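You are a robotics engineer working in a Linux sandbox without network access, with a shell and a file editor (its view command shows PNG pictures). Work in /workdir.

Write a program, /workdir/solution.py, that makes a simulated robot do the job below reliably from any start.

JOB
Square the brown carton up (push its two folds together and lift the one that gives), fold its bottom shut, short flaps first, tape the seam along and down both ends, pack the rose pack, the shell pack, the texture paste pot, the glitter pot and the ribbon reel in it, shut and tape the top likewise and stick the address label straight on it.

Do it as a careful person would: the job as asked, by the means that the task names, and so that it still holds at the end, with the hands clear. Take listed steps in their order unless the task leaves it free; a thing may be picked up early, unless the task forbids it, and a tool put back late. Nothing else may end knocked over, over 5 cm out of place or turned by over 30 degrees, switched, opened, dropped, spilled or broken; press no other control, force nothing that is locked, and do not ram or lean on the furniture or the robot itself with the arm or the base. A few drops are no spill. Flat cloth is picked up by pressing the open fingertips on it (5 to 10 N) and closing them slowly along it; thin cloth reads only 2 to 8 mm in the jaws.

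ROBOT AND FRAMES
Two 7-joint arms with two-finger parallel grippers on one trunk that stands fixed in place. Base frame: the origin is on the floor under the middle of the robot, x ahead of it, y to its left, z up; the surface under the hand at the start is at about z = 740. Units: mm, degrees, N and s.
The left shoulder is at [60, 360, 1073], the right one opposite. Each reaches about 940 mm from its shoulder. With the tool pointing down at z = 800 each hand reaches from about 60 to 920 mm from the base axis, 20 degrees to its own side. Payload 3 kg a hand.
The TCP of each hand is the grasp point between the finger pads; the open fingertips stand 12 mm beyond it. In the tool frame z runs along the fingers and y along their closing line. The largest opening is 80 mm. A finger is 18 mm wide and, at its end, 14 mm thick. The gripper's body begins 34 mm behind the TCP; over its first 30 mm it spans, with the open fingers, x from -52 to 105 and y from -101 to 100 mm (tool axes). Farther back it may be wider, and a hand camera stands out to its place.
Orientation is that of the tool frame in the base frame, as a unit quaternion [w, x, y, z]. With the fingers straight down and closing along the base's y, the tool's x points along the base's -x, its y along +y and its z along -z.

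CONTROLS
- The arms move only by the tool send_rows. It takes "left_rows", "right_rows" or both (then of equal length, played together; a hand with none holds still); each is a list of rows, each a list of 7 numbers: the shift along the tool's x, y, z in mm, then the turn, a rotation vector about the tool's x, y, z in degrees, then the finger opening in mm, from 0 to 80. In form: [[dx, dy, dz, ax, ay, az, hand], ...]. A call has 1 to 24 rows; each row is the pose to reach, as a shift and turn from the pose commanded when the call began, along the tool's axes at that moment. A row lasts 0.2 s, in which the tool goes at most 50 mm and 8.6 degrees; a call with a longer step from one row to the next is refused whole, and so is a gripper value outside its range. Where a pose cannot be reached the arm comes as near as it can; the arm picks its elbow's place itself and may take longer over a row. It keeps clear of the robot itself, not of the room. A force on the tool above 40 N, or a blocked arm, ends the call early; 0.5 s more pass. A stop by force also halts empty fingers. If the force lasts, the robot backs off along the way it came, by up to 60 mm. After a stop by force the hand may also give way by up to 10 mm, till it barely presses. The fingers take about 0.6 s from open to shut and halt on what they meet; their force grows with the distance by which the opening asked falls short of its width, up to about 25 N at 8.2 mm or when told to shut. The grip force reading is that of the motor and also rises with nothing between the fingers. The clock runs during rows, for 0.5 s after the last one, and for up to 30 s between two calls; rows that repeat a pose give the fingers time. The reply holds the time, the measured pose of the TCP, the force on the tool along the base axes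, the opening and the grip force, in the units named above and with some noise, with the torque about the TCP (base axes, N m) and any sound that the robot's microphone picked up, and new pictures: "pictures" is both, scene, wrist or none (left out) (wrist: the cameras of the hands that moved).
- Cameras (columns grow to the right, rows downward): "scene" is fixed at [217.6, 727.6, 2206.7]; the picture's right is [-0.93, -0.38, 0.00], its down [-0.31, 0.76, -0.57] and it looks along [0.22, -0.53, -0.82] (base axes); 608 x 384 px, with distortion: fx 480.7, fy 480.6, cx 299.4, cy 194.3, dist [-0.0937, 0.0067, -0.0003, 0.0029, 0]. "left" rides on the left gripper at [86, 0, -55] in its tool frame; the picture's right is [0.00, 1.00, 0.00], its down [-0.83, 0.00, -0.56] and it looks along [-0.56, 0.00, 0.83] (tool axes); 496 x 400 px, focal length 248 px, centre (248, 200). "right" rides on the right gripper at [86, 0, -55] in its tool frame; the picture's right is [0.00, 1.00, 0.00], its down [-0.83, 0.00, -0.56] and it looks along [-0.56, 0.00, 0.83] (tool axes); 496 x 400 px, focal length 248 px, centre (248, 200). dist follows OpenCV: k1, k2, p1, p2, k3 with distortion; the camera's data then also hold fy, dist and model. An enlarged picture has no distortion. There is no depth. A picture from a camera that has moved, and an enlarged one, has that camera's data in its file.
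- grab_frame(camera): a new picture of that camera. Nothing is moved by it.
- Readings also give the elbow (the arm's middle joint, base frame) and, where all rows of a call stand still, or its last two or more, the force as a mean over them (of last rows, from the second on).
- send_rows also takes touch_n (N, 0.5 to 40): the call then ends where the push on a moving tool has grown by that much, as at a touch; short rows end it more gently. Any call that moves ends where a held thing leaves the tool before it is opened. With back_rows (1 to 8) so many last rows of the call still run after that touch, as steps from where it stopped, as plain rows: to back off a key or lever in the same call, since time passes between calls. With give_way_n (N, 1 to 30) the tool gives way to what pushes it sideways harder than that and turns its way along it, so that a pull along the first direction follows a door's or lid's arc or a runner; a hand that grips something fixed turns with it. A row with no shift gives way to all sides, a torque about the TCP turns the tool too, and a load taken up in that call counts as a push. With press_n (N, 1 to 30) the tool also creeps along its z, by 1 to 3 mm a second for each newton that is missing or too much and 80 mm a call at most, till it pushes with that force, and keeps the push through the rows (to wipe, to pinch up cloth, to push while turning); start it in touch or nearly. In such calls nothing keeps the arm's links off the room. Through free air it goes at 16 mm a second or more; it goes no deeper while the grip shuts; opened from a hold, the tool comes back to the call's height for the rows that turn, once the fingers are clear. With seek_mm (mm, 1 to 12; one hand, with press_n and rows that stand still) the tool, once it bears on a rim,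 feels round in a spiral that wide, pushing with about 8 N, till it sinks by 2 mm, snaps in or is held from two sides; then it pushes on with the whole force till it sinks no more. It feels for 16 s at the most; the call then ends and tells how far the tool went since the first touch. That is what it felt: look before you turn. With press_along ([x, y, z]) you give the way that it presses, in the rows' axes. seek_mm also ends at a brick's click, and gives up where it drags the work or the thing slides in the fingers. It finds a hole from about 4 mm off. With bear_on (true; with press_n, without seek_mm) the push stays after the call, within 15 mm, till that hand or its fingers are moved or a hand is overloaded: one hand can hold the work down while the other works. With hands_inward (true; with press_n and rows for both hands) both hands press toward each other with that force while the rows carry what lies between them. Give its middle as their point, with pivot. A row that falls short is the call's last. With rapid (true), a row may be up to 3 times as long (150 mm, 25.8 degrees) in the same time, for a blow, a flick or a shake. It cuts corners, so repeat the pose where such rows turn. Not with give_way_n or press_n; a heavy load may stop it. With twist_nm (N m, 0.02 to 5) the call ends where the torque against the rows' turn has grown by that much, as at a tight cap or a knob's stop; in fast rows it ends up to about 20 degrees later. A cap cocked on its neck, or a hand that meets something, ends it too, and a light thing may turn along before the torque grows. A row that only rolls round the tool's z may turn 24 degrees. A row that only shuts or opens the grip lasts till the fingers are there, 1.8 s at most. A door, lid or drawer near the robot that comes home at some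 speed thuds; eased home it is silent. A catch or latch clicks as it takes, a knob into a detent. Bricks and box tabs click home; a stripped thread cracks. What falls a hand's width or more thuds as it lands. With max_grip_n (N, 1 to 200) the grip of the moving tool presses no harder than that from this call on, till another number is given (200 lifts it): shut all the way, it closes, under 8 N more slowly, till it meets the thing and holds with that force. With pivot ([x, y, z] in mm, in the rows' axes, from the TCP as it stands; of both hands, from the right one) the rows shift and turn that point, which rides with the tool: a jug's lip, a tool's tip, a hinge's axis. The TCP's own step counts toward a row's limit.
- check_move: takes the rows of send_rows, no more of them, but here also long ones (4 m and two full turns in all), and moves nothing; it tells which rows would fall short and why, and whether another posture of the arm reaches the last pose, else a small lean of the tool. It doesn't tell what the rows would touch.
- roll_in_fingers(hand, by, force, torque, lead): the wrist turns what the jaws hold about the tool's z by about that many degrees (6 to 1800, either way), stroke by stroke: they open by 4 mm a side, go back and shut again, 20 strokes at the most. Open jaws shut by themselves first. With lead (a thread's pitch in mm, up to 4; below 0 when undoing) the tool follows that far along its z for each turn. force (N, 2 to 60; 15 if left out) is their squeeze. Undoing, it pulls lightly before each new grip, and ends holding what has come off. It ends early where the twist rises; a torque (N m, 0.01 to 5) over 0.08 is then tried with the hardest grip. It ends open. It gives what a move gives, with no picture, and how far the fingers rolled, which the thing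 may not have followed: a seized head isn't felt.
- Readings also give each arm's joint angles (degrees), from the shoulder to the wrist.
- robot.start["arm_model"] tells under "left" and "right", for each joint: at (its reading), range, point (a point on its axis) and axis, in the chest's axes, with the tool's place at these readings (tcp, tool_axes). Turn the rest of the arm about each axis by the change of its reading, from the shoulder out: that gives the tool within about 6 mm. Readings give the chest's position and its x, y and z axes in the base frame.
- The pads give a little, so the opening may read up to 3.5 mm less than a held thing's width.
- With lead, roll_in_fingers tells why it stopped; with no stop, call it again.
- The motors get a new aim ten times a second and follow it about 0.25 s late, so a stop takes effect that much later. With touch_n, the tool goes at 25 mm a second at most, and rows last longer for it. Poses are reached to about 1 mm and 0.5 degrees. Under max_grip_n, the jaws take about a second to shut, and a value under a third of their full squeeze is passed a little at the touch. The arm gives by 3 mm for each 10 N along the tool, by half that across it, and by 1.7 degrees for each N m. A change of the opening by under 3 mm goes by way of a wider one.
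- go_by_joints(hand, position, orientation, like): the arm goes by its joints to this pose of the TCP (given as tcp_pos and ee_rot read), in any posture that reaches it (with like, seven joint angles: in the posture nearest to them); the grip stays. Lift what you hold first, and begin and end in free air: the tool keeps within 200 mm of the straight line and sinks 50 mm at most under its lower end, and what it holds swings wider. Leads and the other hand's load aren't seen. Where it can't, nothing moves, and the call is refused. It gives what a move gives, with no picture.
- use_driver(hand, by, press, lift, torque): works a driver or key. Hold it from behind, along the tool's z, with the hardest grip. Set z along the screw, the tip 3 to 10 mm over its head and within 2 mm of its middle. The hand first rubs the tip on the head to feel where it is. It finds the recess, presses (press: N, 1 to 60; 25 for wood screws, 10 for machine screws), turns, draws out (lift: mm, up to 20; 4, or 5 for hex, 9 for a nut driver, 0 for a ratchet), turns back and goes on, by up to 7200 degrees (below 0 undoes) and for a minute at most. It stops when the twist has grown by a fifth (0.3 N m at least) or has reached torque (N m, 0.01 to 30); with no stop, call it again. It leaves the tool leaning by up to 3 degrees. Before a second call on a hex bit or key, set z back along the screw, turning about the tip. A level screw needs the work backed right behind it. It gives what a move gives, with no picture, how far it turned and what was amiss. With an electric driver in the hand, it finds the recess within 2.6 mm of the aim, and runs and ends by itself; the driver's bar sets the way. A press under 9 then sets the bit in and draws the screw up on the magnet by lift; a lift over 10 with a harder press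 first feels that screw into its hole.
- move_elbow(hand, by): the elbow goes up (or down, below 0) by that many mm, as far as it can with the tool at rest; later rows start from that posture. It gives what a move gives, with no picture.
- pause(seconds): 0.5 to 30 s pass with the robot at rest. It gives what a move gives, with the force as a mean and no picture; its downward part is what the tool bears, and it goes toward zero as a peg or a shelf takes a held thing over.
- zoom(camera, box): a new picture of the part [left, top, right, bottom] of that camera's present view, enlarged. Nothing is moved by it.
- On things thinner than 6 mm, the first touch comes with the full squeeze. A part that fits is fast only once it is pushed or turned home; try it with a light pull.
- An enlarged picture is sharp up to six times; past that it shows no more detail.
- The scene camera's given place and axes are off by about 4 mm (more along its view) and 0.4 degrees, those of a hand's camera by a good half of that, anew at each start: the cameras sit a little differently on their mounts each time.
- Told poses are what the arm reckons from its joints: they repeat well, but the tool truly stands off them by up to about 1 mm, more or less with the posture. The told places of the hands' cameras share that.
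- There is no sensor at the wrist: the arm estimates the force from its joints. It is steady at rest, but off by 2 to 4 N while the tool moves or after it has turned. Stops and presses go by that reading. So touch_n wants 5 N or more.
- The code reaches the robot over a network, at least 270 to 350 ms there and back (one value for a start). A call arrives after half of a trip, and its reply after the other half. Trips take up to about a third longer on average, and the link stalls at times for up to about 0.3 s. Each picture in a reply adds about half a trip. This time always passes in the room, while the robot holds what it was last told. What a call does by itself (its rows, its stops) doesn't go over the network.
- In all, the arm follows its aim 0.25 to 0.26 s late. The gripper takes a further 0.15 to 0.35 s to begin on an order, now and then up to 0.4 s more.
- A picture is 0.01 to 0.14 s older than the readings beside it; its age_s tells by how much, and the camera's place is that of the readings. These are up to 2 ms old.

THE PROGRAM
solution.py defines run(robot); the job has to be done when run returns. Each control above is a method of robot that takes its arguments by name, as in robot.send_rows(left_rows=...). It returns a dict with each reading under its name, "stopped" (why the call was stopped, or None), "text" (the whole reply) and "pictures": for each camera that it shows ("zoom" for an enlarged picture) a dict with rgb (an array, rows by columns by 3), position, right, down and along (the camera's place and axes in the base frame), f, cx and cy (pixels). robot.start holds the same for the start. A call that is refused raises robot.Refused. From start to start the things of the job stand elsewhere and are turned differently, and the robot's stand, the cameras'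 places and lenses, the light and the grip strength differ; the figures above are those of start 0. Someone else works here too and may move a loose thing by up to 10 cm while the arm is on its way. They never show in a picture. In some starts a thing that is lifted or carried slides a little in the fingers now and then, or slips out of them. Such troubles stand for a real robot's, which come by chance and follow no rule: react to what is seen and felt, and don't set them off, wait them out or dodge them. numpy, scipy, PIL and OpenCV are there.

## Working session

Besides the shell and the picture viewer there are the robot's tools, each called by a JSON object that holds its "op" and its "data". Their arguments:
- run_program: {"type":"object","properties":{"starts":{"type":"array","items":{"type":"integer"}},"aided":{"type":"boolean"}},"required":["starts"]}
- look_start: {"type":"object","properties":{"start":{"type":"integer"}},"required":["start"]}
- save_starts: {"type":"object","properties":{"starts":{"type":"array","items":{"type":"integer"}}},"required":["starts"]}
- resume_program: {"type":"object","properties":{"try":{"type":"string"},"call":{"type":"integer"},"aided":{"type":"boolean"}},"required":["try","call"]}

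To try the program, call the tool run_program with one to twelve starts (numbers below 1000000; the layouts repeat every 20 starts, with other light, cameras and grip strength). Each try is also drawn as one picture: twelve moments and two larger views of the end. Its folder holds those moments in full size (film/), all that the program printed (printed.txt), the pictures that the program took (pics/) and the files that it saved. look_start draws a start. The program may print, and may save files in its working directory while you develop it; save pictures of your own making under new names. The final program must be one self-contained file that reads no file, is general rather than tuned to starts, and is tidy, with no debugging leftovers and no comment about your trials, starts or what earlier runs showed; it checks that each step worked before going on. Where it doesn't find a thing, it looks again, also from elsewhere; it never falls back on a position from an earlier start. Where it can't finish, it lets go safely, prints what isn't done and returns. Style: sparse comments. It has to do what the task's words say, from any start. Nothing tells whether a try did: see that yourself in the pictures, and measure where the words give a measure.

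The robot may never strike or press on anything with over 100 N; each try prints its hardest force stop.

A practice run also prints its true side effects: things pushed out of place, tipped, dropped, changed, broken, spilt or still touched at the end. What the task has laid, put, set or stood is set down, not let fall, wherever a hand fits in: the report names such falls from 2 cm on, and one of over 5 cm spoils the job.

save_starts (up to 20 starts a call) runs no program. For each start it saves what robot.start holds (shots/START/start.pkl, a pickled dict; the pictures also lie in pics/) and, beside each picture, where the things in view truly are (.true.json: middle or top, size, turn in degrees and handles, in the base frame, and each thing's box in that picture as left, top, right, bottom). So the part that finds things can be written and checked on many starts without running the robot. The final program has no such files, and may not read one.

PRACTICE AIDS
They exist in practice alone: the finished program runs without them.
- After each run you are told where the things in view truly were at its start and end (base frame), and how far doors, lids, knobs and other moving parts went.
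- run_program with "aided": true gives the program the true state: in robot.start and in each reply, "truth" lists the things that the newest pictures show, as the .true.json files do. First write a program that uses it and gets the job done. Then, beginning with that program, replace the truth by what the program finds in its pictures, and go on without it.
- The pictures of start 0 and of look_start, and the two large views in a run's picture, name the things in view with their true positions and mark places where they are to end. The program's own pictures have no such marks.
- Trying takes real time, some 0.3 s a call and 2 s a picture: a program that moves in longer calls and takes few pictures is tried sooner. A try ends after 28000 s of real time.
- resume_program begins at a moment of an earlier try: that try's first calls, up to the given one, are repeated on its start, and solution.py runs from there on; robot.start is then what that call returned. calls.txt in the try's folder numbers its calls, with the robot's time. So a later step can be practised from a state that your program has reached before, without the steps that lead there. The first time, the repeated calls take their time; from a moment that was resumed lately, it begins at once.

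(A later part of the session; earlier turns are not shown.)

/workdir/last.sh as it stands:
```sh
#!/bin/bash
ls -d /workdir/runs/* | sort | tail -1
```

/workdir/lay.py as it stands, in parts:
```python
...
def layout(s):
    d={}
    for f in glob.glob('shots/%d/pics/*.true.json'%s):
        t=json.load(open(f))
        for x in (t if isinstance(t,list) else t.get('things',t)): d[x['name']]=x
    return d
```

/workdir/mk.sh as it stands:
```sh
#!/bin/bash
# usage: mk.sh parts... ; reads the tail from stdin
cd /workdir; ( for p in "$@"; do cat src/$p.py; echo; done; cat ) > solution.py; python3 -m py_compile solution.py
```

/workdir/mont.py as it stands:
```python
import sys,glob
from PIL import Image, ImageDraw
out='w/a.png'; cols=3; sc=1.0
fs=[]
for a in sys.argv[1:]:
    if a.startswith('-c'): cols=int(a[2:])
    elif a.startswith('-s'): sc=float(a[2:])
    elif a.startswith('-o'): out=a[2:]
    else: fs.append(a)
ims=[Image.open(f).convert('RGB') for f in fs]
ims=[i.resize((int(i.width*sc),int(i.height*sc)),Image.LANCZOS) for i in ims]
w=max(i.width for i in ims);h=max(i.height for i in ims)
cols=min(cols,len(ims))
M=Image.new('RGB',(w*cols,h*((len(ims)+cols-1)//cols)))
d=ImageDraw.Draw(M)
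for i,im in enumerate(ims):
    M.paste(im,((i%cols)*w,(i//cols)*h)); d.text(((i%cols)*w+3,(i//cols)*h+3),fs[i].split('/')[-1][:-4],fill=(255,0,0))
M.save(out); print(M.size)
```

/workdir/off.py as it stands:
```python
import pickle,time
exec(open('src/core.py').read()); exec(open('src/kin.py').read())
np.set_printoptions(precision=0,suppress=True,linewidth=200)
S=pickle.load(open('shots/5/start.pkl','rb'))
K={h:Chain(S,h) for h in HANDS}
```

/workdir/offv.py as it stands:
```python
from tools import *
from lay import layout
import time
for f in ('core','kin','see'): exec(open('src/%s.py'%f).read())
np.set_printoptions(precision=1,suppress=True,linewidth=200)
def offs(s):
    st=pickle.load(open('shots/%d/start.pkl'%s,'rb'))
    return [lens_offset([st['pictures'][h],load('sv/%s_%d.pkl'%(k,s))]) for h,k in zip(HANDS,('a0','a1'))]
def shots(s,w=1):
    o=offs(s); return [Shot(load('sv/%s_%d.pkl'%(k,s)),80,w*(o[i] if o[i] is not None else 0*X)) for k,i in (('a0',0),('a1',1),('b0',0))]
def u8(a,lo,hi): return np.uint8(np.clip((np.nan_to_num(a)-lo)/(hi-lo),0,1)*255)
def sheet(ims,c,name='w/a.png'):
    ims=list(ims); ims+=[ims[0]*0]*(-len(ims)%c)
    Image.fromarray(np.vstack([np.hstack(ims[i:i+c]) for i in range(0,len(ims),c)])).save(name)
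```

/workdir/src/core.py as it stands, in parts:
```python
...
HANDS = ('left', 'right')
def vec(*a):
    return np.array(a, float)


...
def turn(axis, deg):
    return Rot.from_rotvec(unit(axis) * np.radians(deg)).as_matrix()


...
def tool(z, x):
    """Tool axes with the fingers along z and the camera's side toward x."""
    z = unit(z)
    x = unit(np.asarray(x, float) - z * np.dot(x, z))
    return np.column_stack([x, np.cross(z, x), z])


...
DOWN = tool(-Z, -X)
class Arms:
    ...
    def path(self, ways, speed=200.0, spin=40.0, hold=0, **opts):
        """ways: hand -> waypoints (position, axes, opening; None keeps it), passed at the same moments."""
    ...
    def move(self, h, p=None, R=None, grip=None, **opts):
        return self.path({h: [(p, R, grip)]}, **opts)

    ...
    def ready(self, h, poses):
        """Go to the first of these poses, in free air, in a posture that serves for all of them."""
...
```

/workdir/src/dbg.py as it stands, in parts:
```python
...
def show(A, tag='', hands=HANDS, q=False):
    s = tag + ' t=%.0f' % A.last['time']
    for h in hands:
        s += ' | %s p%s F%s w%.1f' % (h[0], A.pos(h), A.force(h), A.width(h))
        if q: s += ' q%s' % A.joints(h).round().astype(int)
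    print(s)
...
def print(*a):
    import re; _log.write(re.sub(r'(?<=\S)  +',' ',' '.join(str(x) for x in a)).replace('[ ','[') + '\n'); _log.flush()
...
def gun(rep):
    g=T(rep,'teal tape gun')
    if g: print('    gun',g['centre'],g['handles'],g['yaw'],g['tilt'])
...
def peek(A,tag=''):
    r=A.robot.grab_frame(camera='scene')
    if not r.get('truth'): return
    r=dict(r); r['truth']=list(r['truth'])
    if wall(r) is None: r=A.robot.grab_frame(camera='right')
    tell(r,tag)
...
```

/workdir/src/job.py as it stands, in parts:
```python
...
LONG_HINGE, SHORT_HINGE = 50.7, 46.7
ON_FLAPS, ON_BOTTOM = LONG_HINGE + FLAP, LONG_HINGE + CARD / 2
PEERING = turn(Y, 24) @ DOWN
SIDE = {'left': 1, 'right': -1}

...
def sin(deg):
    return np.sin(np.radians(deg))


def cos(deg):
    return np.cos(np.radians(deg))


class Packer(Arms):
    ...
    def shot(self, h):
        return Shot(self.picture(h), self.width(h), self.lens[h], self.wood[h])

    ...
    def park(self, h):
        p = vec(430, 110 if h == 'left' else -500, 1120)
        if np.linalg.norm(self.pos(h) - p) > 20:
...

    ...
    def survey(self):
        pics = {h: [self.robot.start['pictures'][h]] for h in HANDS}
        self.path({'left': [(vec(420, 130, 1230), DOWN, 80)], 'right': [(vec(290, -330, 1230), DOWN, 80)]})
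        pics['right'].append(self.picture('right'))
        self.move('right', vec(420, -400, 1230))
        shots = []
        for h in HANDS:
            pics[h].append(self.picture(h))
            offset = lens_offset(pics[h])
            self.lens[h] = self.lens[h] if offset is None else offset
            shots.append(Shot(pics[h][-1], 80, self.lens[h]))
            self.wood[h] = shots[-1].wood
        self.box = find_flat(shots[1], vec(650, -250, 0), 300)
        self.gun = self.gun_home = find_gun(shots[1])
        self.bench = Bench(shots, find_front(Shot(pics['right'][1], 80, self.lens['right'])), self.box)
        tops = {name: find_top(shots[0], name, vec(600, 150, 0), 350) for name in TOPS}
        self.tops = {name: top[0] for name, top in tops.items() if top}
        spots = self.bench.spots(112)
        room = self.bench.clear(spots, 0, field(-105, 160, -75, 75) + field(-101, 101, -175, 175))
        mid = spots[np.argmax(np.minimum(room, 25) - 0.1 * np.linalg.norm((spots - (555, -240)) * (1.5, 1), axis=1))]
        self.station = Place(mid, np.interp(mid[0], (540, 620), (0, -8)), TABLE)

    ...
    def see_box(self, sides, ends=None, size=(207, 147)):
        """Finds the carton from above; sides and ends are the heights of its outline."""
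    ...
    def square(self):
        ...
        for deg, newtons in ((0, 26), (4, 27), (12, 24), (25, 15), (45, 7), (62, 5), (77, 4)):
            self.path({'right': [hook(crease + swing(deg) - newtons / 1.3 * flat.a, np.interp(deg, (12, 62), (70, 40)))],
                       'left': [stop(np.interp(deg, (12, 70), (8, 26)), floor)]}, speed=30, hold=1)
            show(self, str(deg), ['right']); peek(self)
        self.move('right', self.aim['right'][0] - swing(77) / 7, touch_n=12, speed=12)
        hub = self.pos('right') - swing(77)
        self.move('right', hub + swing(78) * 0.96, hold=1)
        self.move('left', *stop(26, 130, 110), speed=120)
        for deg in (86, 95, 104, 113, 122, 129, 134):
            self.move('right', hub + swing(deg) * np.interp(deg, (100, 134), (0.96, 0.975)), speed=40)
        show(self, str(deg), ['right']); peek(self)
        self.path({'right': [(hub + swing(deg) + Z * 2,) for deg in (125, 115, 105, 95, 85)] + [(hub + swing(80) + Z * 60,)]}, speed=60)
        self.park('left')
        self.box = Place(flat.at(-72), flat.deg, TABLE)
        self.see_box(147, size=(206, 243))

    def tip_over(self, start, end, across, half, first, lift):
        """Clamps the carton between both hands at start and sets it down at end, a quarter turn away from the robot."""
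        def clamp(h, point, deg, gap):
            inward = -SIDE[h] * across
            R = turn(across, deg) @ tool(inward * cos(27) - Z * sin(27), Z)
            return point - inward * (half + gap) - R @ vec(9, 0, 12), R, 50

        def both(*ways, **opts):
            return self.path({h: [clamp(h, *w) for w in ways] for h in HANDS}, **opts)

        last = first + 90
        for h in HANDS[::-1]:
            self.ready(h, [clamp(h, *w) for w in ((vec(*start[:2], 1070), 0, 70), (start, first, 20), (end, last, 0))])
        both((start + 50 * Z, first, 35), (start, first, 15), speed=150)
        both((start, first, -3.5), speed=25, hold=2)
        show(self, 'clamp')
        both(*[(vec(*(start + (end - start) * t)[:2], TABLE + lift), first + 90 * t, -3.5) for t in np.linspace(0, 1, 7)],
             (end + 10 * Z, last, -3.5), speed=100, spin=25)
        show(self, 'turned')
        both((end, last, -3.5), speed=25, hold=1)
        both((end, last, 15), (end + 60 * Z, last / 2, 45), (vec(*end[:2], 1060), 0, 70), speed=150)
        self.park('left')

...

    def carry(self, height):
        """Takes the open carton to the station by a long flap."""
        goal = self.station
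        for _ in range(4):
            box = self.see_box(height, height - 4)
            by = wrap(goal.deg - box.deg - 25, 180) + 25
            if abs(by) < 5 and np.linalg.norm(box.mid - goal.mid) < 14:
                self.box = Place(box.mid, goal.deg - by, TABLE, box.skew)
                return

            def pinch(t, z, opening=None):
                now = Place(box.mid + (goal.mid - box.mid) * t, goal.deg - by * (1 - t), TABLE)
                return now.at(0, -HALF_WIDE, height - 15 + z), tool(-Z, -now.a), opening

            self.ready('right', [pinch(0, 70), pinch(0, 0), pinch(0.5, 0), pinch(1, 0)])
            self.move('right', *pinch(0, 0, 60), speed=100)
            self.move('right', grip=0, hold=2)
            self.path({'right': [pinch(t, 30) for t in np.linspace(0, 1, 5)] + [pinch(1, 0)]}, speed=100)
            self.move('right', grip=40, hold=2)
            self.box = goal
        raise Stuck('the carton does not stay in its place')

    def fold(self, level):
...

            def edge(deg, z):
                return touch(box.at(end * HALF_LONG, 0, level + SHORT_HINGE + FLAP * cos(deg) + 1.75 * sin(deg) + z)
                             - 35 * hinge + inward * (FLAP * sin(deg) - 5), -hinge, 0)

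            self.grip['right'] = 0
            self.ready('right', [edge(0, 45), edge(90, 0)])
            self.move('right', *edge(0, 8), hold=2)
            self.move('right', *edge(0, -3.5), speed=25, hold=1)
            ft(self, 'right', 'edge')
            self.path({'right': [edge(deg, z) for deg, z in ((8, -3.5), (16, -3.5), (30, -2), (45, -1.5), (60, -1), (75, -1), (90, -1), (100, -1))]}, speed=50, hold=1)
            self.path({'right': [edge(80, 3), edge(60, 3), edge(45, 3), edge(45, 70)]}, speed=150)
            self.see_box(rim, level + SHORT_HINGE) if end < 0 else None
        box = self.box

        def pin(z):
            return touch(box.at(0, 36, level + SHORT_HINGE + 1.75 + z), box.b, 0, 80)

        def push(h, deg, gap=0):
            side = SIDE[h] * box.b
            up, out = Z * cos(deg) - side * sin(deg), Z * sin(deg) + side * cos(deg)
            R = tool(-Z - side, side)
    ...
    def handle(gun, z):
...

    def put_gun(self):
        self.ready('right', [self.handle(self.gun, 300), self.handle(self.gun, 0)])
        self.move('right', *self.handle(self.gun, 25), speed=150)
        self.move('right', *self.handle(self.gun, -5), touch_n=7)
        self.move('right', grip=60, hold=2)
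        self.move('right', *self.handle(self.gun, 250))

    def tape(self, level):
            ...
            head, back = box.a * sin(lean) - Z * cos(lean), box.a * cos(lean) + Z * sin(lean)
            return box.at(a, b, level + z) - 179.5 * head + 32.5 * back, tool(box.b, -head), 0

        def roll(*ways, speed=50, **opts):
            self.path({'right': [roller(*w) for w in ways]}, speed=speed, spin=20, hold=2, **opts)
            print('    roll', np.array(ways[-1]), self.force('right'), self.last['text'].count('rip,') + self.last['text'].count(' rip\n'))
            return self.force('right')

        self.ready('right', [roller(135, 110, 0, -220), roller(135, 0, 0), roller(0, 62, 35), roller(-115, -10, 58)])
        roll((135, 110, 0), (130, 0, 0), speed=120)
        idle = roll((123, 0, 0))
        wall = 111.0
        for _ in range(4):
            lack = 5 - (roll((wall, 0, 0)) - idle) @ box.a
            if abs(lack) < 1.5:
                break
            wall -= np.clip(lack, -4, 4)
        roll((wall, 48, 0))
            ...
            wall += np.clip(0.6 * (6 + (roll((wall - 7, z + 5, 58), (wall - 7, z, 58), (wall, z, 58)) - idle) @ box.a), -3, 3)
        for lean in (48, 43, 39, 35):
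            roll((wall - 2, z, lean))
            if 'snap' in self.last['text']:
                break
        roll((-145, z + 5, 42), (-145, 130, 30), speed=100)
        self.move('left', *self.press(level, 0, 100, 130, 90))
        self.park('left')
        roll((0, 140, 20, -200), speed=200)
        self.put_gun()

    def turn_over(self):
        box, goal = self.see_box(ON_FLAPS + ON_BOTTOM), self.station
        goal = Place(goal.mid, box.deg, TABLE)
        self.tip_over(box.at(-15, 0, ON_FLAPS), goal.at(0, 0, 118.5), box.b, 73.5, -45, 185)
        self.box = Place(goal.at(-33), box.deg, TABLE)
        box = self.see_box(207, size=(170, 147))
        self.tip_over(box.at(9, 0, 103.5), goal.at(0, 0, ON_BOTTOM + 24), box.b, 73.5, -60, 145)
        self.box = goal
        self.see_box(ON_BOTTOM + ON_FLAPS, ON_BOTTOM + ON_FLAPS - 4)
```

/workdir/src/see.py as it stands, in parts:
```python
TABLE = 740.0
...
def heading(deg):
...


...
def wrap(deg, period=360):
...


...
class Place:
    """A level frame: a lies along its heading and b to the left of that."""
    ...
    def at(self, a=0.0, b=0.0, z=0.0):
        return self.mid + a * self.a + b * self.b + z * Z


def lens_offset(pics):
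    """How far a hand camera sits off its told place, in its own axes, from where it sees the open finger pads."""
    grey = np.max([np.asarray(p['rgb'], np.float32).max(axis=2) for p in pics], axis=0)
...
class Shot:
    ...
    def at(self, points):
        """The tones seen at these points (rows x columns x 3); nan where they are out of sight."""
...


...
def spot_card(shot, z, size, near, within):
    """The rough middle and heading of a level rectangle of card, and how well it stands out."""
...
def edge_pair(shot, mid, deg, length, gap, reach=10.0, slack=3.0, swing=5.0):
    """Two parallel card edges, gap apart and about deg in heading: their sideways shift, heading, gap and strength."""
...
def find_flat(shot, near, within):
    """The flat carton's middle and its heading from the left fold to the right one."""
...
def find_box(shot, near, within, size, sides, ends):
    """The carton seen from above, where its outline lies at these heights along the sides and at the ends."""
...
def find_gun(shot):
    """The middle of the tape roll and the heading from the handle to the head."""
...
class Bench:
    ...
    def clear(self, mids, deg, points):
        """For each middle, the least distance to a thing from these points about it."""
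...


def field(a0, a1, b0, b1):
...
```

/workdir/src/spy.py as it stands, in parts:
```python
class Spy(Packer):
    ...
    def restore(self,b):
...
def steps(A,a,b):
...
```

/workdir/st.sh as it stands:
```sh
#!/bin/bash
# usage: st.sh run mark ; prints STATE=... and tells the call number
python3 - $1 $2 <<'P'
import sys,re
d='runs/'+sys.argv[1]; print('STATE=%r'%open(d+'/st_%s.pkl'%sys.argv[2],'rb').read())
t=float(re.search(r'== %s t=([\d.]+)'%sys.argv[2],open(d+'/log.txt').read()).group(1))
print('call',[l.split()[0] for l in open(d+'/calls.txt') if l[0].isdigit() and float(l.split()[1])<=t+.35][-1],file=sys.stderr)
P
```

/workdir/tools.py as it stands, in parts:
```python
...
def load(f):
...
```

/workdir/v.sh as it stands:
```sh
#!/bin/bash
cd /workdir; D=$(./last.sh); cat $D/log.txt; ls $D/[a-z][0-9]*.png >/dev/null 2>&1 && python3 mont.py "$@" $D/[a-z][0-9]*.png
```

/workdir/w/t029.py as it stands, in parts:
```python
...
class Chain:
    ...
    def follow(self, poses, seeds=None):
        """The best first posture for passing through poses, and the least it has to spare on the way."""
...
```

View /workdir/start0/pics/000_scene.png

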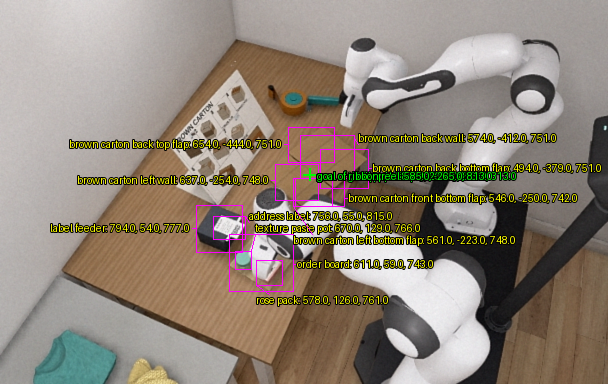

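```bash
cd /workdir && cat > w/t.py <<'E'
exec(open('off.py').read()); exec(open('src/see.py').read()); exec(open('src/job.py').read())
def roller(box,level,a, z, lean, b=0):
    head, back = box.a * sin(lean) - Z * cos(lean), box.a * cos(lean) + Z * sin(lean)
    return box.at(a, b, level + z) - 179.5 * head + 32.5 * back, tool(box.b, -head), 0
for level in (ON_FLAPS,ON_BOTTOM):
  print('level',level)
  for y in (-380,-300,-220,-140):
    print(' y',y)
    for x in (480,520,560,600,640):
        row=[]
        for az in (-45,-30,-15,0,8,15,30,45):
            box=Place((x,y),az,TABLE)
            P=[roller(box,level,*w) for w in ((130,0,0),(111,48,0),(96,70,30),(0,55,35),(-105,60,48),(-115,-10,58),(-113,-10,38))]
            row.append(K['right'].follow(P)[1])
        print('   x',x,np.array(row))
E
time python3 - < w/t.py; python3 - <<'E'
exec(open('/workdir/lay.py').read())
import inspect
print(open('/workdir/lay.py').read())
E
```

```text
level 121.7
 y -380
   x 480 [-32. -57. -15.  11.  19.  27.  29.  26.]
   x 520 [-21. -65.  -4.  15.  24.  27.  22.  18.]
   x 560 [-27. -31.   4.  19.  24.  21.  14.   6.]
   x 600 [ -5.  -4.   9.  21.  17.  12.  -4. -10.]
   x 640 [  6.   6.  15.  13.   2.  -6. -19. -54.]
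 y -300
   x 480 [-54. -29. -70.   0.   8.  16.  31.  27.]
   x 520 [-40. -36. -36.   4.  13.  21.  25.  20.]
   x 560 [-12. -37. -13.  10.  18.  24.  17.  10.]
   x 600 [   3.   -8.    3.   16.   21.   17.    4. -221.]
   x 640 [  8.   5.   9.  18.  12.   2. -16. -42.]
 y -220
   x 480 [-34. -34. -44. -14.  -4.   6.  23.  27.]
   x 520 [-29.  -9. -61. -10.   5.  12.  26.  20.]
   x 560 [-31.   3. -22.   4.  11.  18.  19.  10.]
   x 600 [-20.   9.   1.  10.  17.  19.   7.  -9.]
   x 640 [-11.   9.   8.  17.  15.   8. -11. -40.]
 y -140
   x 480 [-29. -13. -18. -75. -19.   0.  16.  25.]
   x 520 [-31.   0.   1. -19.   1.   7.  23.  18.]
   x 560 [-31.   6.  -5.   2.   8.  14.  18.   6.]
   x 600 [-26.  13.   5.   9.  14.  19.   5. -14.]
   x 640 [-25.  18.  11.  15.  15.   8. -15. -47.]
level 52.45
 y -380
   x 480 [-47. -60.  -6.  13.  21.  29.  28.  25.]
   x 520 [-40. -42.   3.  17.  26.  26.  21.  17.]
   x 560 [-22. -13.   8.  22.  23.  20.  12.   4.]
   x 600 [  1.   3.  13.  20.  15.  10.  -5. -16.]
   x 640 [  8.  10.  19.  11.  -2.  -9. -44. -43.]
 y -300
   x 480 [-56. -37. -37.   3.  11.  18.  30.  26.]
   x 520 [-28. -41. -18.   8.  16.  23.  24.  19.]
   x 560 [ -6. -22.   1.  13.  21.  23.  16.   8.]
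   x 600 [  5.   2.   7.  19.  20.  15.  -2. -13.]
   x 640 [ 11.   8.  14.  17.  10.  -2. -21. -53.]
 y -220
   x 480 [-10. -25. -51. -14.   2.   9.  25.  26.]
   x 520 [  2.   0. -37.   1.   9.  15.  25.  19.]
   x 560 [ 3.  5. -6.  8. 15. 22. 17.  8.]
   x 600 [-13.  10.   6.  14.  21.  18.   4.  -9.]
   x 640 [  0.  11.  12.  20.  13.   5. -16. -44.]
 y -140
   x 480 [ -8.   1. -11. -31.  -7.   4.  19.  24.]
   x 520 [-11.   6.   2.  -3.   5.  11.  24.  17.]
   x 560 [-12.  11.   2.   6.  12.  17.  16.   1.]
   x 600 [-14.  16.   8.  13.  18.  18.  -1. -20.]
   x 640 [-15.  20.  15.  19.  14.   5. -21. -54.]
import json,glob,numpy as np
def layout(s):
    d={}
    for f in glob.glob('shots/%d/pics/*.true.json'%s):
        t=json.load(open(f))
        for x in (t if isinstance(t,list) else t.get('things',t)): d[x['name']]=x
    return d

real	0m15.841s
user	0m15.829s
sys	0m0.080s
```

```bash
cd /workdir && cat > w/t.py <<'E'
exec(open('off.py').read()); exec(open('src/see.py').read()); exec(open('src/job.py').read())
def clamp(h, across, point, deg, gap, inc=27, half=73.5, up=1):
    inward = -SIDE[h] * across
    R = turn(across, deg) @ tool(inward * cos(inc) - Z * sin(inc), up*Z)
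    return point - inward * (half + gap) - R @ vec(9*up, 0, 12), R, 50
for inc in (27,35):
 for (x,y) in ((520,-240),(560,-240),(600,-240),(560,-330),(560,-170)):
  for az in (0,12):
    box=Place((x,y),az,TABLE)
    out=[]
    for h in HANDS:
        out.append([K[h].follow([clamp(h,box.b,box.at(0,0,z),f+d,g,inc) for z,d,g in ((120,0,20),(185,45,0),(100,90,20))])[1] for f in (-75,-60,-45,-30,-15)])
    print(inc,x,y,az,np.array(out[0]),np.array(out[1]))
box=Place((560,-240),12,TABLE)
for d in (-60,-45,-30,0,30,45,60):
    q,s,_=K['left'].follow([clamp('left',box.b,box.at(0,0,120),d,20)]); print(d,q,s)
E
time python3 - < w/t.py
```

```text
27 520 -240 0 [18. 19. 25. 21.  8.] [32. 33. 35. 37. 26.]
27 520 -240 12 [-10.  -7.   0.  11.  17.] [42. 40. 37. 34. 26.]
27 560 -240 0 [23. 24. 27. 17.  4.] [39. 40. 39. 34. 25.]
27 560 -240 12 [-3.  0.  5. 17. 12.] [39. 36. 32. 28. 24.]
27 600 -240 0 [25. 25. 26. 12. -2.] [41. 38. 35. 30. 19.]
27 600 -240 12 [ 3.  4. 10. 20.  8.] [34. 30. 26. 22. 16.]
27 560 -330 0 [17. 18. 23. 10. -6.] [41. 38. 35. 31. 25.]
27 560 -330 12 [-17. -14.  -3.  12.   7.] [35. 31. 27. 23. 19.]
27 560 -170 0 [25. 25. 32. 21.  8.] [36. 37. 39. 32. 23.]
27 560 -170 12 [ 6.  7. 11. 22. 15.] [41. 38. 34. 31. 21.]
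35 520 -240 0 [ 3.  4. 15. 15.  4.] [28. 29. 31. 33. 26.]
35 520 -240 12 [-34. -27. -12.  10.  10.] [37. 38. 37. 32. 25.]
35 560 -240 0 [ 8.  9. 20. 12. -2.] [34. 36. 37. 33. 25.]
35 560 -240 12 [-29. -27.  -4.  15.   6.] [40. 36. 31. 27. 22.]
35 600 -240 0 [ 12.  14.  20.   7. -11.] [41. 38. 33. 29. 19.]
35 600 -240 12 [-22. -20.   3.  13.   2.] [35. 30. 25. 19. 13.]
35 560 -330 0 [-2.  2. 16.  3.  0.] [40. 38. 34. 30. 25.]
35 560 -330 12 [-17. -37.  -6.  11.   0.] [36. 32. 27. 22. 15.]
35 560 -170 0 [14. 16. 25. 16.  4.] [32. 33. 35. 31. 23.]
35 560 -170 12 [-17. -14.   2.  18.  10.] [41. 37. 33. 29. 22.]
-60 [ 13.  41.  31. 115. 164.  44. -75.] 0.0
-45 [ 41.  34.   3. 113. 159.  40. -38.] 5.247987171601977
-30 [ 39.  34.   5. 111. 147.  35. -16.] 16.51470270677393
0 [ 38.  35.   4. 110. 121.  37.  32.] 41.020641912791746
30 [ 35.  37.   2. 108. 105.  50.  69.] 40.048844469945244
45 [ 36.  40.  -1. 106. 103.  60.  84.] 35.17019105540655
60 [ 21.  43.  14. 104.  94.  61.  96.] 23.052651859791823
real	0m5.484s
user	0m5.619s
sys	0m0.052s
```

```bash
cd /workdir && cat > w/t.py <<'E'
exec(open('offv.py').read()); exec(open('off.py').read()); exec(open('src/job.py').read())
def roller(box,level,a, z, lean, b=0):
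    head, back = box.a * sin(lean) - Z * cos(lean), box.a * cos(lean) + Z * sin(lean)
    return box.at(a, b, level + z) - 179.5 * head + 32.5 * back, tool(box.b, -head), 0
out={}
for s in range(20):
    sh=shots(s); L=layout(s)
    flat=find_flat(sh[1],vec(650,-250,0),300); gun=find_gun(sh[1])
    import glob
    front=pickle.load(open('w/benches.pkl','rb'))[s] if s==0 else None
    if s==0: print(type(front), [type(f) for f in front] if isinstance(front,tuple) else front.keys(), glob.glob('sv/*_0.pkl'))
    box=Place((560,-240),12,TABLE)
    P=[roller(box,ON_FLAPS,*w) for w in ((110,110,10,-200),(135,110,0),(130,0,0),(96,70,30),(0,55,35),(-105,60,48),(-115,-10,58),(-145,-5,42),(-145,130,30),(0,140,20,-200))]
    H=[Packer.handle(gun,z) for z in (270,0,300)]
    print(s,gun.mid,round(gun.deg),np.array([K['right'].follow(Q)[1] for Q in (H,P,H+P[:7],H+P+H[:2])]))
E
time python3 - < w/t.py
```

```text
<class 'tuple'> [<class 'dict'>, <class 'tuple'>, <class 'tuple'>] ['sv/b0_0.pkl', 'sv/a0_0.pkl', 'sv/a1_0.pkl']
0 [ 801. -614.  740.] 17 [ 18.  17. -28. -28.]
1 [ 656. -562.  740.] 17 [41. 17.  3.  3.]
2 [ 658. -518.  740.] 1 [45. 17. 12. 12.]
3 [ 796. -664.  740.] 20 [ 11.  17. -60. -60.]
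4 [ 721. -510.  740.] 27 [35. 17. -9. -9.]
5 [ 637. -628.  740.] -8 [43. 17. 12. 12.]
6 [ 755. -621.  740.] 11 [ 27.  17. -18. -18.]
7 [ 595. -575.  740.] 13 [43. 17. 12. 12.]
8 [ 611. -563.  740.] 14 [45. 17. 10. 10.]
9 [ 671. -462.  740.] 0 [45. 17. 13. 13.]
10 [ 646. -580.  740.] -1 [43. 17. 11. 11.]
11 [ 710. -553.  740.] 18 [35. 17. -6. -6.]
12 [ 696. -525.  740.] 28 [ 37.  17. -10. -10.]
13 [ 731. -496.  740.] 9 [37. 17. -1. -1.]
14 [ 617. -506.  740.] -2 [38. 17. 16. 16.]
15 [ 535. -622.  740.] 7 [37. 17. 15. 15.]
16 [ 700. -586.  740.] -8 [38. 17.  8.  8.]
17 [ 628. -540.  740.] 7 [45. 17. 12. 12.]
18 [ 800. -618.  740.] 25 [  15.   17.  -50. -150.]
19 [ 576. -546.  740.] 17 [38. 17. 13. 13.]
real	0m19.078s
user	0m17.912s
sys	0m0.889s
```

```bash
cd /workdir && cat > w/t.py <<'E'
exec(open('offv.py').read()); exec(open('off.py').read()); exec(open('src/job.py').read())
def roller(box,level,a, z, lean, b=0):
    head, back = box.a * sin(lean) - Z * cos(lean), box.a * cos(lean) + Z * sin(lean)
    return box.at(a, b, level + z) - 179.5 * head + 32.5 * back, tool(box.b, -head), 0
G=[(801,-614,17),(796,-664,20),(696,-525,28),(535,-622,7),(700,-586,-8)]
for bx in ((560,-240,12),(520,-240,17),(610,-240,8),(560,-330,12)):
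  box=Place(bx[:2],bx[2],TABLE)
  for lv in (ON_FLAPS,ON_BOTTOM):
    P=[roller(box,lv,*w) for w in ((135,110,0),(130,0,0),(96,70,30),(0,55,35),(-105,60,48),(-115,-10,58),(-145,-5,42),(-145,130,30))]
    row=[]
    for via in ([(vec(520,-520,1090),DOWN),roller(box,ON_FLAPS,60,150,50,-200)],[(vec(500,-480,1090),DOWN),roller(box,ON_FLAPS,100,150,60,-150)],[(vec(560,-420,1100),DOWN),roller(box,ON_FLAPS,135,150,50,-100)],[(vec(560,-420,1100),turn(Z,10)@DOWN),roller(box,ON_FLAPS,135,130,30,-100)]):
        H=[Packer.handle(Place(G[0][:2],G[0][2],TABLE),z) for z in (270,0,300)]
        row.append(K['right'].follow(H+via+P+via[::-1]+H[:2])[1])
    print(bx,lv,np.array(row),K['right'].follow(P)[1])
q=None
for p in H+via+P:
    q,s,_=K['right'].follow([p],None if q is None else q[None]); print(p[0],q,s)
E
time python3 - < w/t.py
```

```text
(560, -240, 12) 121.7 [17. 17. 17. 17.] 16.82981136852868
(560, -240, 12) 52.45 [18. 18. 18. 18.] 19.164334597211138
(520, -240, 17) 121.7 [16. 16. 16. 16.] 16.28247916130249
(520, -240, 17) 52.45 [18. 18. 18. 18.] 18.362447005401236
(610, -240, 8) 121.7 [18. 18. 18. 18.] 19.358678583314727
(610, -240, 8) 52.45 [18. 18. 18. 18.] 19.81451677954457
(560, -330, 12) 121.7 [18. 18. 18. 18.] 23.27797087880566
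(560, -330, 12) 52.45 [18. 18. 18. 18.] 23.68461770873612
[ 737. -662. 1039.] [-23.  38.  -2.  67.   1.  74. -42.] 19.55292585472307
[ 737. -662.  769.] [-23.  58.  -1.  74.   1.  48. -42.] 22.849343764554035
[ 737. -662. 1069.] [-24.  38.  -1.  63.   1.  79. -41.] 17.52614484426075
[ 560. -420. 1100.] [-10.  -9.   3. 124.   0.  64. -17.] 48.15712587370937
[ 653. -413. 1163.] [-26.  33.  -0.  82.  72. 124.  30.] 27.095268625361513
[ 724. -295. 1082.] [-15.  43.   2.  76.  75. 111.  58.] 24.05147383783393
[ 719. -296.  972.] [-15.  53.   2.  75.  73. 109.  49.] 23.718520775018973
[ 594. -323. 1034.] [-20.  28.   1. 107.  67. 111.  11.] 39.66182299546028
[ 485. -346. 1013.] [-24.  18.  -1. 126.  59. 111.  -5.] 47.99805378672407
[ 348. -375.  997.] [-32.   7.  -4. 145.  45. 111. -28.] 29.462876247895906
[ 315. -382.  905.] [-35.  20.  -4. 145.  41. 102. -49.] 29.016789022062227
[ 324. -380.  943.] [-34.  14.  -4. 146.  42. 106. -29.] 28.22242487803493
[ 358. -373. 1094.] [-34.  -6.  -3. 143.  50. 121.   1.] 31.01482899340695
real	0m8.165s
user	0m8.198s
sys	0m0.070s
```

```bash
cd /workdir && python3 - <<'E'
import re
s=open('src/job.py').read()
def rep(a,b,n=1):
    global s
    assert s.count(a)>=1,a
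    s=s.replace(a,b)
rep("""room = self.bench.clear(spots, 0, field(-105, 160, -75, 75) + field(-101, 101, -175, 175))""",
"""room = self.bench.clear(spots, 10, field(-105, 160, -75, 75) + field(-101, 101, -175, 175))""")
rep("np.interp(mid[0], (540, 620), (0, -8))","np.interp(mid[0], (520, 620), (15, 7))")
rep("(86, 95, 104, 113, 122, 129, 134)","(86, 95, 104, 113, 122, 129, 135, 141)")
rep("for deg in (125, 115, 105, 95, 85)]","for deg in (130, 120, 110, 100, 90)]")
a=s.index("    def tip_over"); b=s.index("    def carry")
s=s[:a]+'''    def tip_over(self, start, end, half, first, lift):
        """Clamps the carton between both hands at start and sets it down at end, a quarter turn away from the robot."""
        def clamp(h, t, z, deg, gap):
            now = Place(start.mid + (end.mid - start.mid) * t, start.deg + (end.deg - start.deg) * t, z)
            inward = -SIDE[h] * now.b
            R = turn(now.b, deg) @ tool(inward * cos(27) - Z * sin(27), Z)
            return now.mid - inward * (half + gap) - R @ vec(9, 0, 12), R, 50

        def both(*ways, **opts):
            return self.path({h: [clamp(h, *w) for w in ways] for h in HANDS}, **opts)

        last, low, down = first + 90, start.mid[2], end.mid[2]
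        for h in HANDS[::-1]:
            self.ready(h, [clamp(h, *w) for w in ((0, 1070, 0, 70), (0, low, first, 20), (1, down, last, 0))])
        both((0, low + 50, first, 35), (0, low, first, 15), speed=150)
        both((0, low, first, -3.5), speed=25, hold=2)
        show(self, 'clamp')
        both(*[(t, TABLE + lift, first + 90 * t, -3.5) for t in np.linspace(0, 1, 7)], (1, down + 10, last, -3.5), speed=100, spin=25)
        show(self, 'turned'); peek(self)
        both((1, down, last, -3.5), speed=25, hold=1)
        both((1, down, last, 15), (1, down + 60, last / 2, 45), (1, 1060, 0, 70), speed=150)
        self.park('left')

    def stand_up(self):
        box = self.box
        self.box = Place((max(box.mid[0], self.bench.front + 95), box.mid[1]), box.deg, TABLE)
        self.tip_over(box.place(-4, -20, 98.5, 90), self.box.place(0, 25, ON_FLAPS + 20, 90), 103.5, -30, 190)
        self.carry(2 * ON_FLAPS)

'''+s[b:]
rep("""            self.see_box(rim, level + SHORT_HINGE) if end < 0 else None
""","""            self.see_box(rim, (level + SHORT_HINGE, rim - 4 if end > 0 else level + SHORT_HINGE))
""")
rep("edge(0, -3.5), speed=25","edge(0, -4.5), speed=25")
rep("((8, -3.5), (16, -3.5), (30, -2), (45, -1.5), (60, -1), (75, -1), (90, -1), (100, -1))","((8, -4.5), (16, -4), (30, -2), (45, -1.5), (60, -1), (75, -1), (90, -1), (108, -1))")
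rep("""        self.ready('right', [roller(135, 110, 0, -220), roller(135, 0, 0), roller(0, 62, 35), roller(-115, -10, 58)])
        roll((135, 110, 0), (130, 0, 0), speed=120)""","""        self.path({'right': [GUN_HIGH, roller(125, 255 - level, 30, -100), roller(135, 110, 0)]})
        roll((130, 0, 0), speed=120)""")
rep("""        roll((0, 140, 20, -200), speed=200)
""","""        self.path({'right': [roller(125, 255 - level, 30, -100), GUN_HIGH]})
""")
rep("""        self.ready('right', [self.handle(self.gun, 300), self.handle(self.gun, 0)])
        self.move('right', *self.handle(self.gun, 25), speed=150)""","""        self.path({'right': [self.handle(self.gun, 300), self.handle(self.gun, 25)]}, speed=150)""")
rep("SIDE = {","GUN_HIGH = vec(560, -420, 1100), turn(Z, 10) @ DOWN\nSIDE = {")
a=s.index("    def turn_over")
s=s[:a]+'''    def turn_over(self):
        box, goal = self.see_box(ON_FLAPS + ON_BOTTOM), self.station
        halfway = goal.place(deg=-12)
        self.tip_over(box.place(-15, 0, ON_FLAPS), halfway.place(z=118.5), 73.5, -30, 185)
        self.box = halfway.place(-33)
        box = self.see_box(207, size=(170, 147))
        self.tip_over(box.place(9, 0, 103.5), goal.place(z=ON_BOTTOM + 24), 73.5, -60, 145)
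        self.box = goal
        self.see_box(ON_BOTTOM + ON_FLAPS, ON_BOTTOM + ON_FLAPS - 4)
'''
open('src/job.py','w').write(s)
s=open('src/see.py').read()
rep("""        return self.mid + a * self.a + b * self.b + z * Z
""","""        return self.mid + a * self.a + b * self.b + z * Z

    def place(self, a=0.0, b=0.0, z=0.0, deg=0.0):
        return Place(self.at(a, b), self.deg + deg, self.mid[2] + z)
""")
open('src/see.py','w').write(s)
E
python3 - <<'E'
exec(open('/workdir/offv.py').read())
sheet([load('runs/035_start0/p%02d.pkl'%k)['rgb'] for k in (7,9,10,11)],2)
E
```

```text
(no output)
```

View /workdir/w/a.png

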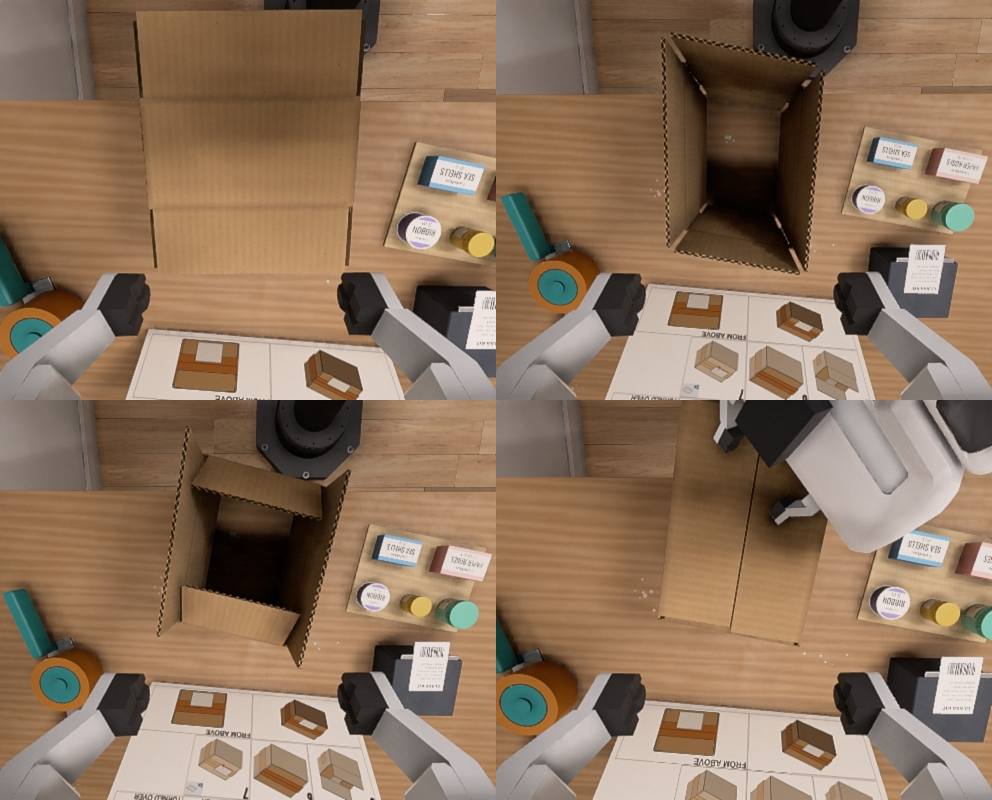

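```bash
cd /workdir && cat > ed.py <<'E'
class F:
    def __init__(s,n): s.n='/workdir/src/%s.py'%n; s.s=open(s.n).read()
    def rep(s,a,b):
        assert s.s.count(a)>=1,a
        s.s=s.s.replace(a,b); s.save(); return s
    def cut(s,a,b,new):
        i=s.s.index(a); j=s.s.index(b,i+1) if b else len(s.s)
        s.s=s.s[:i]+new+s.s[j:]; s.save(); return s
    def add(s,new): s.s+=new; s.save(); return s
    def save(s): open(s.n,'w').write(s.s)
E
python3 - <<'E'
from ed import F
f=F('see')
f.rep("slack=3.0, swing=5.0):","slack=3.0, swing=5.0, slope=0.0):")
f.rep("tone = shot.at(mid + s[:, None, None] * along","tone = shot.at(mid + side * slope / 2 * Z + s[:, None, None] * along")
f.cut("def find_box","def find_gun",'''def find_box(shot, near, within, size, sides, ends):
    """The carton seen from above, where its outline lies at these heights along the sides and at both ends."""
    above = shot.eye[2] - TABLE
    score, mid, deg = spot_card(shot, TABLE + sides, (size[0] * (above - sides) / (above - np.mean(ends)), size[1]), near.mid, within)
    deg = near.deg + wrap(deg - near.deg, 180)
    shift, lean, width, one = edge_pair(shot, mid, deg, size[0] - 30, size[1], slack=5)
    mid = vec(*(mid + shift * heading(deg + 90))[:2], TABLE + np.mean(ends))
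    shift, deg, length, other = edge_pair(shot, mid, lean - 90, size[1] - 24, size[0], 22, 1.5, 9, ends[1] - ends[0])
    print('     box score %.2f edges %.2f %.2f size %.0f %.0f' % (score, one, other, length, width))
    return Place(mid + shift * heading(lean), lean, TABLE, deg + 90 - lean) if score > 0.3 else None


''')
f=F('job')
f.rep("sides, ends or sides)","sides, ends or (sides, sides))")
f.rep("size=(207, 147)","size=(206, 147)")
f.rep("self.see_box(147, size=(206, 243))","self.see_box(147, size=(202, 243))")
f.rep("self.see_box(height, height - 4)","self.see_box(height, (height - 4,) * 2)")
f.rep("(level + SHORT_HINGE, rim - 4 if end > 0 else level + SHORT_HINGE)","(rim - 4 if end > 0 else level + SHORT_HINGE, level + SHORT_HINGE)")
f.rep("self.see_box(level + ON_BOTTOM)","self.see_box(level + ON_BOTTOM, size=(201, 145))")
f.rep("self.see_box(ON_FLAPS + ON_BOTTOM)","self.see_box(ON_FLAPS + ON_BOTTOM, size=(201, 145))")
f.rep("self.see_box(ON_BOTTOM + ON_FLAPS, ON_BOTTOM + ON_FLAPS - 4)","self.see_box(ON_BOTTOM + ON_FLAPS, (ON_BOTTOM + ON_FLAPS - 4,) * 2)")
E
(./st.sh 035_start0 slide; cat <<'E'
def run(robot):
    A=Spy(robot); A.restore(STATE); A.station=A.station.place(deg=14)
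    steps(A,'square','flip')
E
) | ./mk.sh core kin see dbg job spy
```

```text
call 23
```

{"op": "resume_program", "data": {"try": "035_start0", "call": 23, "aided": true}}

```text
start 0: the program ran to its end; ended at 394 s after 158 calls; force stops 0; side effects: none; picture: runs/036_start0/film.png
truly, at the start (base frame, mm): brown carton middle [626.0, -282.0, 742.0], turned -112.0 degrees; rose pack middle [578.0, 126.0, 761.0], turned -101.0 degrees; brown carton inside top [585.0, -265.0, 813.0], turned -112.0 degrees; shell pack middle [556.0, 9.0, 759.0], turned -101.0 degrees; texture paste pot middle [670.0, 129.0, 766.0], turned -101.0 degrees; glitter pot middle [655.0, 51.0, 765.0], turned -101.0 degrees; ribbon reel middle [640.0, -28.0, 759.0], turned -101.0 degrees; address label middle [756.0, 55.0, 815.0], turned -91.0 degrees; order board middle [611.0, 59.0, 743.0], turned -101.0 degrees; brown carton back bottom flap middle [494.0, -379.0, 751.0], turned to 0.0 degrees (shut 90.0, open 0.0); brown carton back wall middle [574.0, -412.0, 751.0], turned to 178.0 degrees (shut 90.0, open 0.0); brown carton front bottom flap middle [546.0, -250.0, 742.0], turned to 0.0 degrees (shut 90.0, open 0.0); brown carton left bottom flap middle [561.0, -223.0, 748.0], turned to 0.0 degrees (shut 90.0, open 0.0); brown carton back top flap middle [654.0, -444.0, 751.0], turned to 0.0 degrees (shut 90.0, open 0.0); brown carton left wall middle [637.0, -254.0, 748.0], turned to 2.0 degrees (shut 90.0, open 0.0); label feeder middle [794.0, 54.0, 777.0], turned -91.0 degrees
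truly, at the end (base frame, mm): brown carton middle [574.0, -334.0, 792.0], turned -169.0 degrees; rose pack middle [578.0, 126.0, 761.0], turned -101.0 degrees; brown carton inside top [560.0, -263.0, 748.0], turned -169.0 degrees; shell pack middle [556.0, 9.0, 759.0], turned -101.0 degrees; texture paste pot middle [670.0, 129.0, 766.0], turned -101.0 degrees; glitter pot middle [655.0, 51.0, 765.0], turned -101.0 degrees; ribbon reel middle [640.0, -28.0, 759.0], turned -101.0 degrees; address label middle [756.0, 55.0, 815.0], turned -91.0 degrees; brown carton left top flap middle [657.0, -245.0, 875.0], turned to 0.0 degrees (shut 90.0, open 0.0); brown carton front top flap middle [574.0, -333.0, 879.0], turned to 1.3 degrees (shut 90.0, open 0.0); brown carton back top flap middle [541.0, -194.0, 879.0], turned to 0.2 degrees (shut 90.0, open 0.0); brown carton right top flap middle [457.0, -284.0, 875.0], turned to 0.2 degrees (shut 90.0, open 0.0); brown carton left wall middle [657.0, -244.0, 793.0], turned to 87.7 degrees (shut 90.0, open 0.0); brown carton back wall middle [541.0, -194.0, 793.0], turned to 92.3 degrees (shut 90.0, open 0.0); brown carton right wall middle [457.0, -284.0, 793.0], turned to 87.7 degrees (shut 90.0, open 0.0); brown carton left bottom flap middle [622.0, -253.0, 746.0], turned to 89.7 degrees (shut 90.0, open 0.0)
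truly, parts that move: brown carton back bottom flap turns from 90 (shut) to 0 (open) degrees: 0 at the start, -1.5 to 90.2 on the way, 89.9 at the end; brown carton back wall turns from 90 (shut) to 0 (open) degrees: 178 at the start, 45 to 178 on the way, 92.3 at the end; brown carton front bottom flap turns from 90 (shut) to 0 (open) degrees: 0 at the start, -0.8 to 90.2 on the way, 90 at the end; brown carton left bottom flap turns from 90 (shut) to 0 (open) degrees: 0 at the start, 0 to 113 on the way, 89.7 at the end; brown carton back top flap turns from 90 (shut) to 0 (open) degrees: 0 at the start, -0.1 to 2.7 on the way, 0.2 at the end; brown carton left wall turns from 90 (shut) to 0 (open) degrees: 2 at the start, 2 to 135.1 on the way, 87.7 at the end; brown carton left top flap turns from 90 (shut) to 0 (open) degrees: 0 at the start, 0 to 0 on the way, 0 at the end; brown carton front top flap turns from 90 (shut) to 0 (open) degrees: 0 at the start, -0.2 to 2.5 on the way, 1.3 at the end
```

```bash
cd /workdir && ./v.sh | tail -n +16
```

```text
141 t=86 | r p[527.4 -262. 860.3] F[-0.4 -10.2 28.6] w40.9
      true [525. -229. 793.] az -89 up -0.00 th 135 
     box score 1.10 edges 0.98 1.53 size 202 243
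     p1 true [525. -281. 814.] az -89 up -0.00 th 87 ERR [0.5 -4.5] -0.4 skew 0.5
== square t=100.4
clamp t=114 | l p[506.8 -161.5 835.8] F[4.8 11.1 4.4] w49.9 | r p[507.9 -398.8 836. ] F[5. -7.5 2.1] w50.2
turned t=120 | l p[563.9 -165.2 889.2] F[6.4 10.3 0.9] w49.9 | r p[564.2 -402.6 890.6] F[2. -10.4 4.2] w49.9
      true [541. -283. 873.] az -90 up 1.00 th 89 
     box score 1.38 edges 1.74 1.39 size 207 146
     p2 true [540. -283. 861.] az -89 up 1.00 th 89 ERR [-0.5 -1.9] -0.1 skew -1.0
     box score 1.19 edges 1.54 1.65 size 205 146
     p3 true [563. -263. 861.] az 12 up 1.00 th 83 ERR [-1. -1.5] 0.0 skew -7.5
== stand t=151.0
edge p [670.5 -276.8 990.9] F [-3.7, -1.1, 7.4] M [0.35, -0.59, 0.03] w 0.0 17.7
     box score 1.11 edges 1.51 1.23 size 207 148
     p4 true [564. -256. 861.] az 9 up 1.00 th 87 rb=58 ERR [-1.1 -0.6] 0.3 skew -2.5
edge p [462.6 -308.7 990.8] F [-3.7, -0.6, 7.2] M [0.33, -0.67, 0.01] w 0.0 19.1
     box score 1.12 edges 1.55 1.22 size 206 148
     p5 true [562. -256. 861.] az 9 up 1.00 th 87 lb=58 rb=58 ERR [-1. -0.8] 0.5 skew -3.0
pin p [554.3 -222. 914. ] F [1.0, -0.1, 4.3] M [-0.02, 0.23, 0.11] w 80.0 0.1
      true [567. -255. 861.] az 9 up 1.00 th 87 lb=101 rb=98 
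push p [567.7 -290.5 935.9] F [-0.3, 3.1, 4.4] M [0.38, -0.41, -0.25] w 0.0 16.9
      true [567. -255. 861.] az 9 up 1.00 th 87 lb=101 rb=98 fb=80 
held p [488.4 -268.5 927.5] F [2.0, 2.2, 11.2] M [-0.23, 0.11, -0.25] w 59.2 0.1
     box score 0.90 edges 1.01 0.79 size 201 144
     p6 true [565. -257. 861.] az 10 up 1.00 th 88 B ft=2 ERR [-0.7 -1.3] 0.3 skew -2.5
== fold1 t=225.8
    roll [130 0 0] [4.1 -3.4 -2. ] 0
    roll [123 0 0] [3.4 -2.9 -1.6] 0
    roll [111. 0. 0.] [7.2 -2. -1.5] 0
    roll [111. 48. 0.] [6.5 -1.2 -2.8] 0
    roll [96 78 30] [3.8 -1.8 -3.9] 0
    roll [96. 65.2 30. ] [0.5 0.3 3.2] 0
    roll [55. 64.9 30. ] [0.9 1.1 5.3] 0
    roll [5. 65.3 35. ] [0.2 1.4 3.6] 0
    roll [-45. 65.2 40. ] [0.8 0.7 1.2] 0
    roll [-98. 64.3 45. ] [1.6 1. 1.9] 0
    roll [-108.5 59.1 55. ] [-4. 0.3 0.6] 0
    roll [-121. 45.6 58. ] [1.3 2.1 -3.6] 0
    roll [-111. 45.6 58. ] [-3.4 0.7 -4.6] 0
    roll [-110.3 35.6 58. ] [-3. 0.6 -5.1] 0
    roll [-109.5 25.6 58. ] [-3.2 0.9 -4.3] 0
    roll [-108.7 15.6 58. ] [-3.9 1.4 -4.1] 0
    roll [-108.2 5.6 58. ] [-2.6 0.6 -4.9] 0
    roll [-107.1 -4.4 58. ] [-4.3 0.5 -3.9] 0
    roll [-109. -4.4 48. ] [-1.3 0.1 -3.6] 0
   note: heard: snap
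    roll [-109. -4.4 43. ] [-1.5 0.8 -4.7] 0
    roll [-145 130 30] [0.2 0.9 -4.1] 0
== tape1 t=324.1
     box score 0.95 edges 1.03 0.82 size 202 144
     p8 true [568. -256. 861.] az 11 up 1.00 th 88 B ERR [-0.9 -1.4] 0.3 skew -2.5
clamp t=340 | l p[537.6 -172.7 859.1] F[2.3 11.1 4. ] w49.9 | r p[571.9 -347.4 859.1] F[5.8 -7.6 0.4] w49.9
turned t=348 | l p[556.2 -175.1 865.9] F[6.9 9.9 -1.8] w49.9 | r p[555.3 -352.2 866.9] F[1.5 -10.3 4.6] w49.9
      true [558. -264. 852.] az -37 up 0.00 th 88 B 
     box score 0.94 edges 1.19 0.95 size 168 142
     p9 true [558. -263. 844.] az 91 up -0.00 th 88 kb=90 lb=90 fb=90 ERR [-34.4 -5.2] 89.5 skew -0.0
clamp t=373 | l p[535.1 -179.2 842. ] F[2.9 11.8 3. ] w49.9 | r p[535. -357.1 843.1] F[5.9 -8.1 1.3] w50.5
turned t=381 | l p[538. -178.6 824.2] F[3.6 12.1 0.4] w50.4 | r p[574.5 -352. 824.5] F[6.6 -10.4 1.4] w50.2
      true [557. -264. 800.] az -169 up -1.00 th 88 kb=90 lb=90 fb=90 
     box score 1.29 edges 1.55 1.57 size 206 145
     p10 true [557. -264. 793.] az -169 up -1.00 th 88 lb=90 ERR [-0.6 -1.5] 0.4 skew 2.0
== flip t=393.0
```

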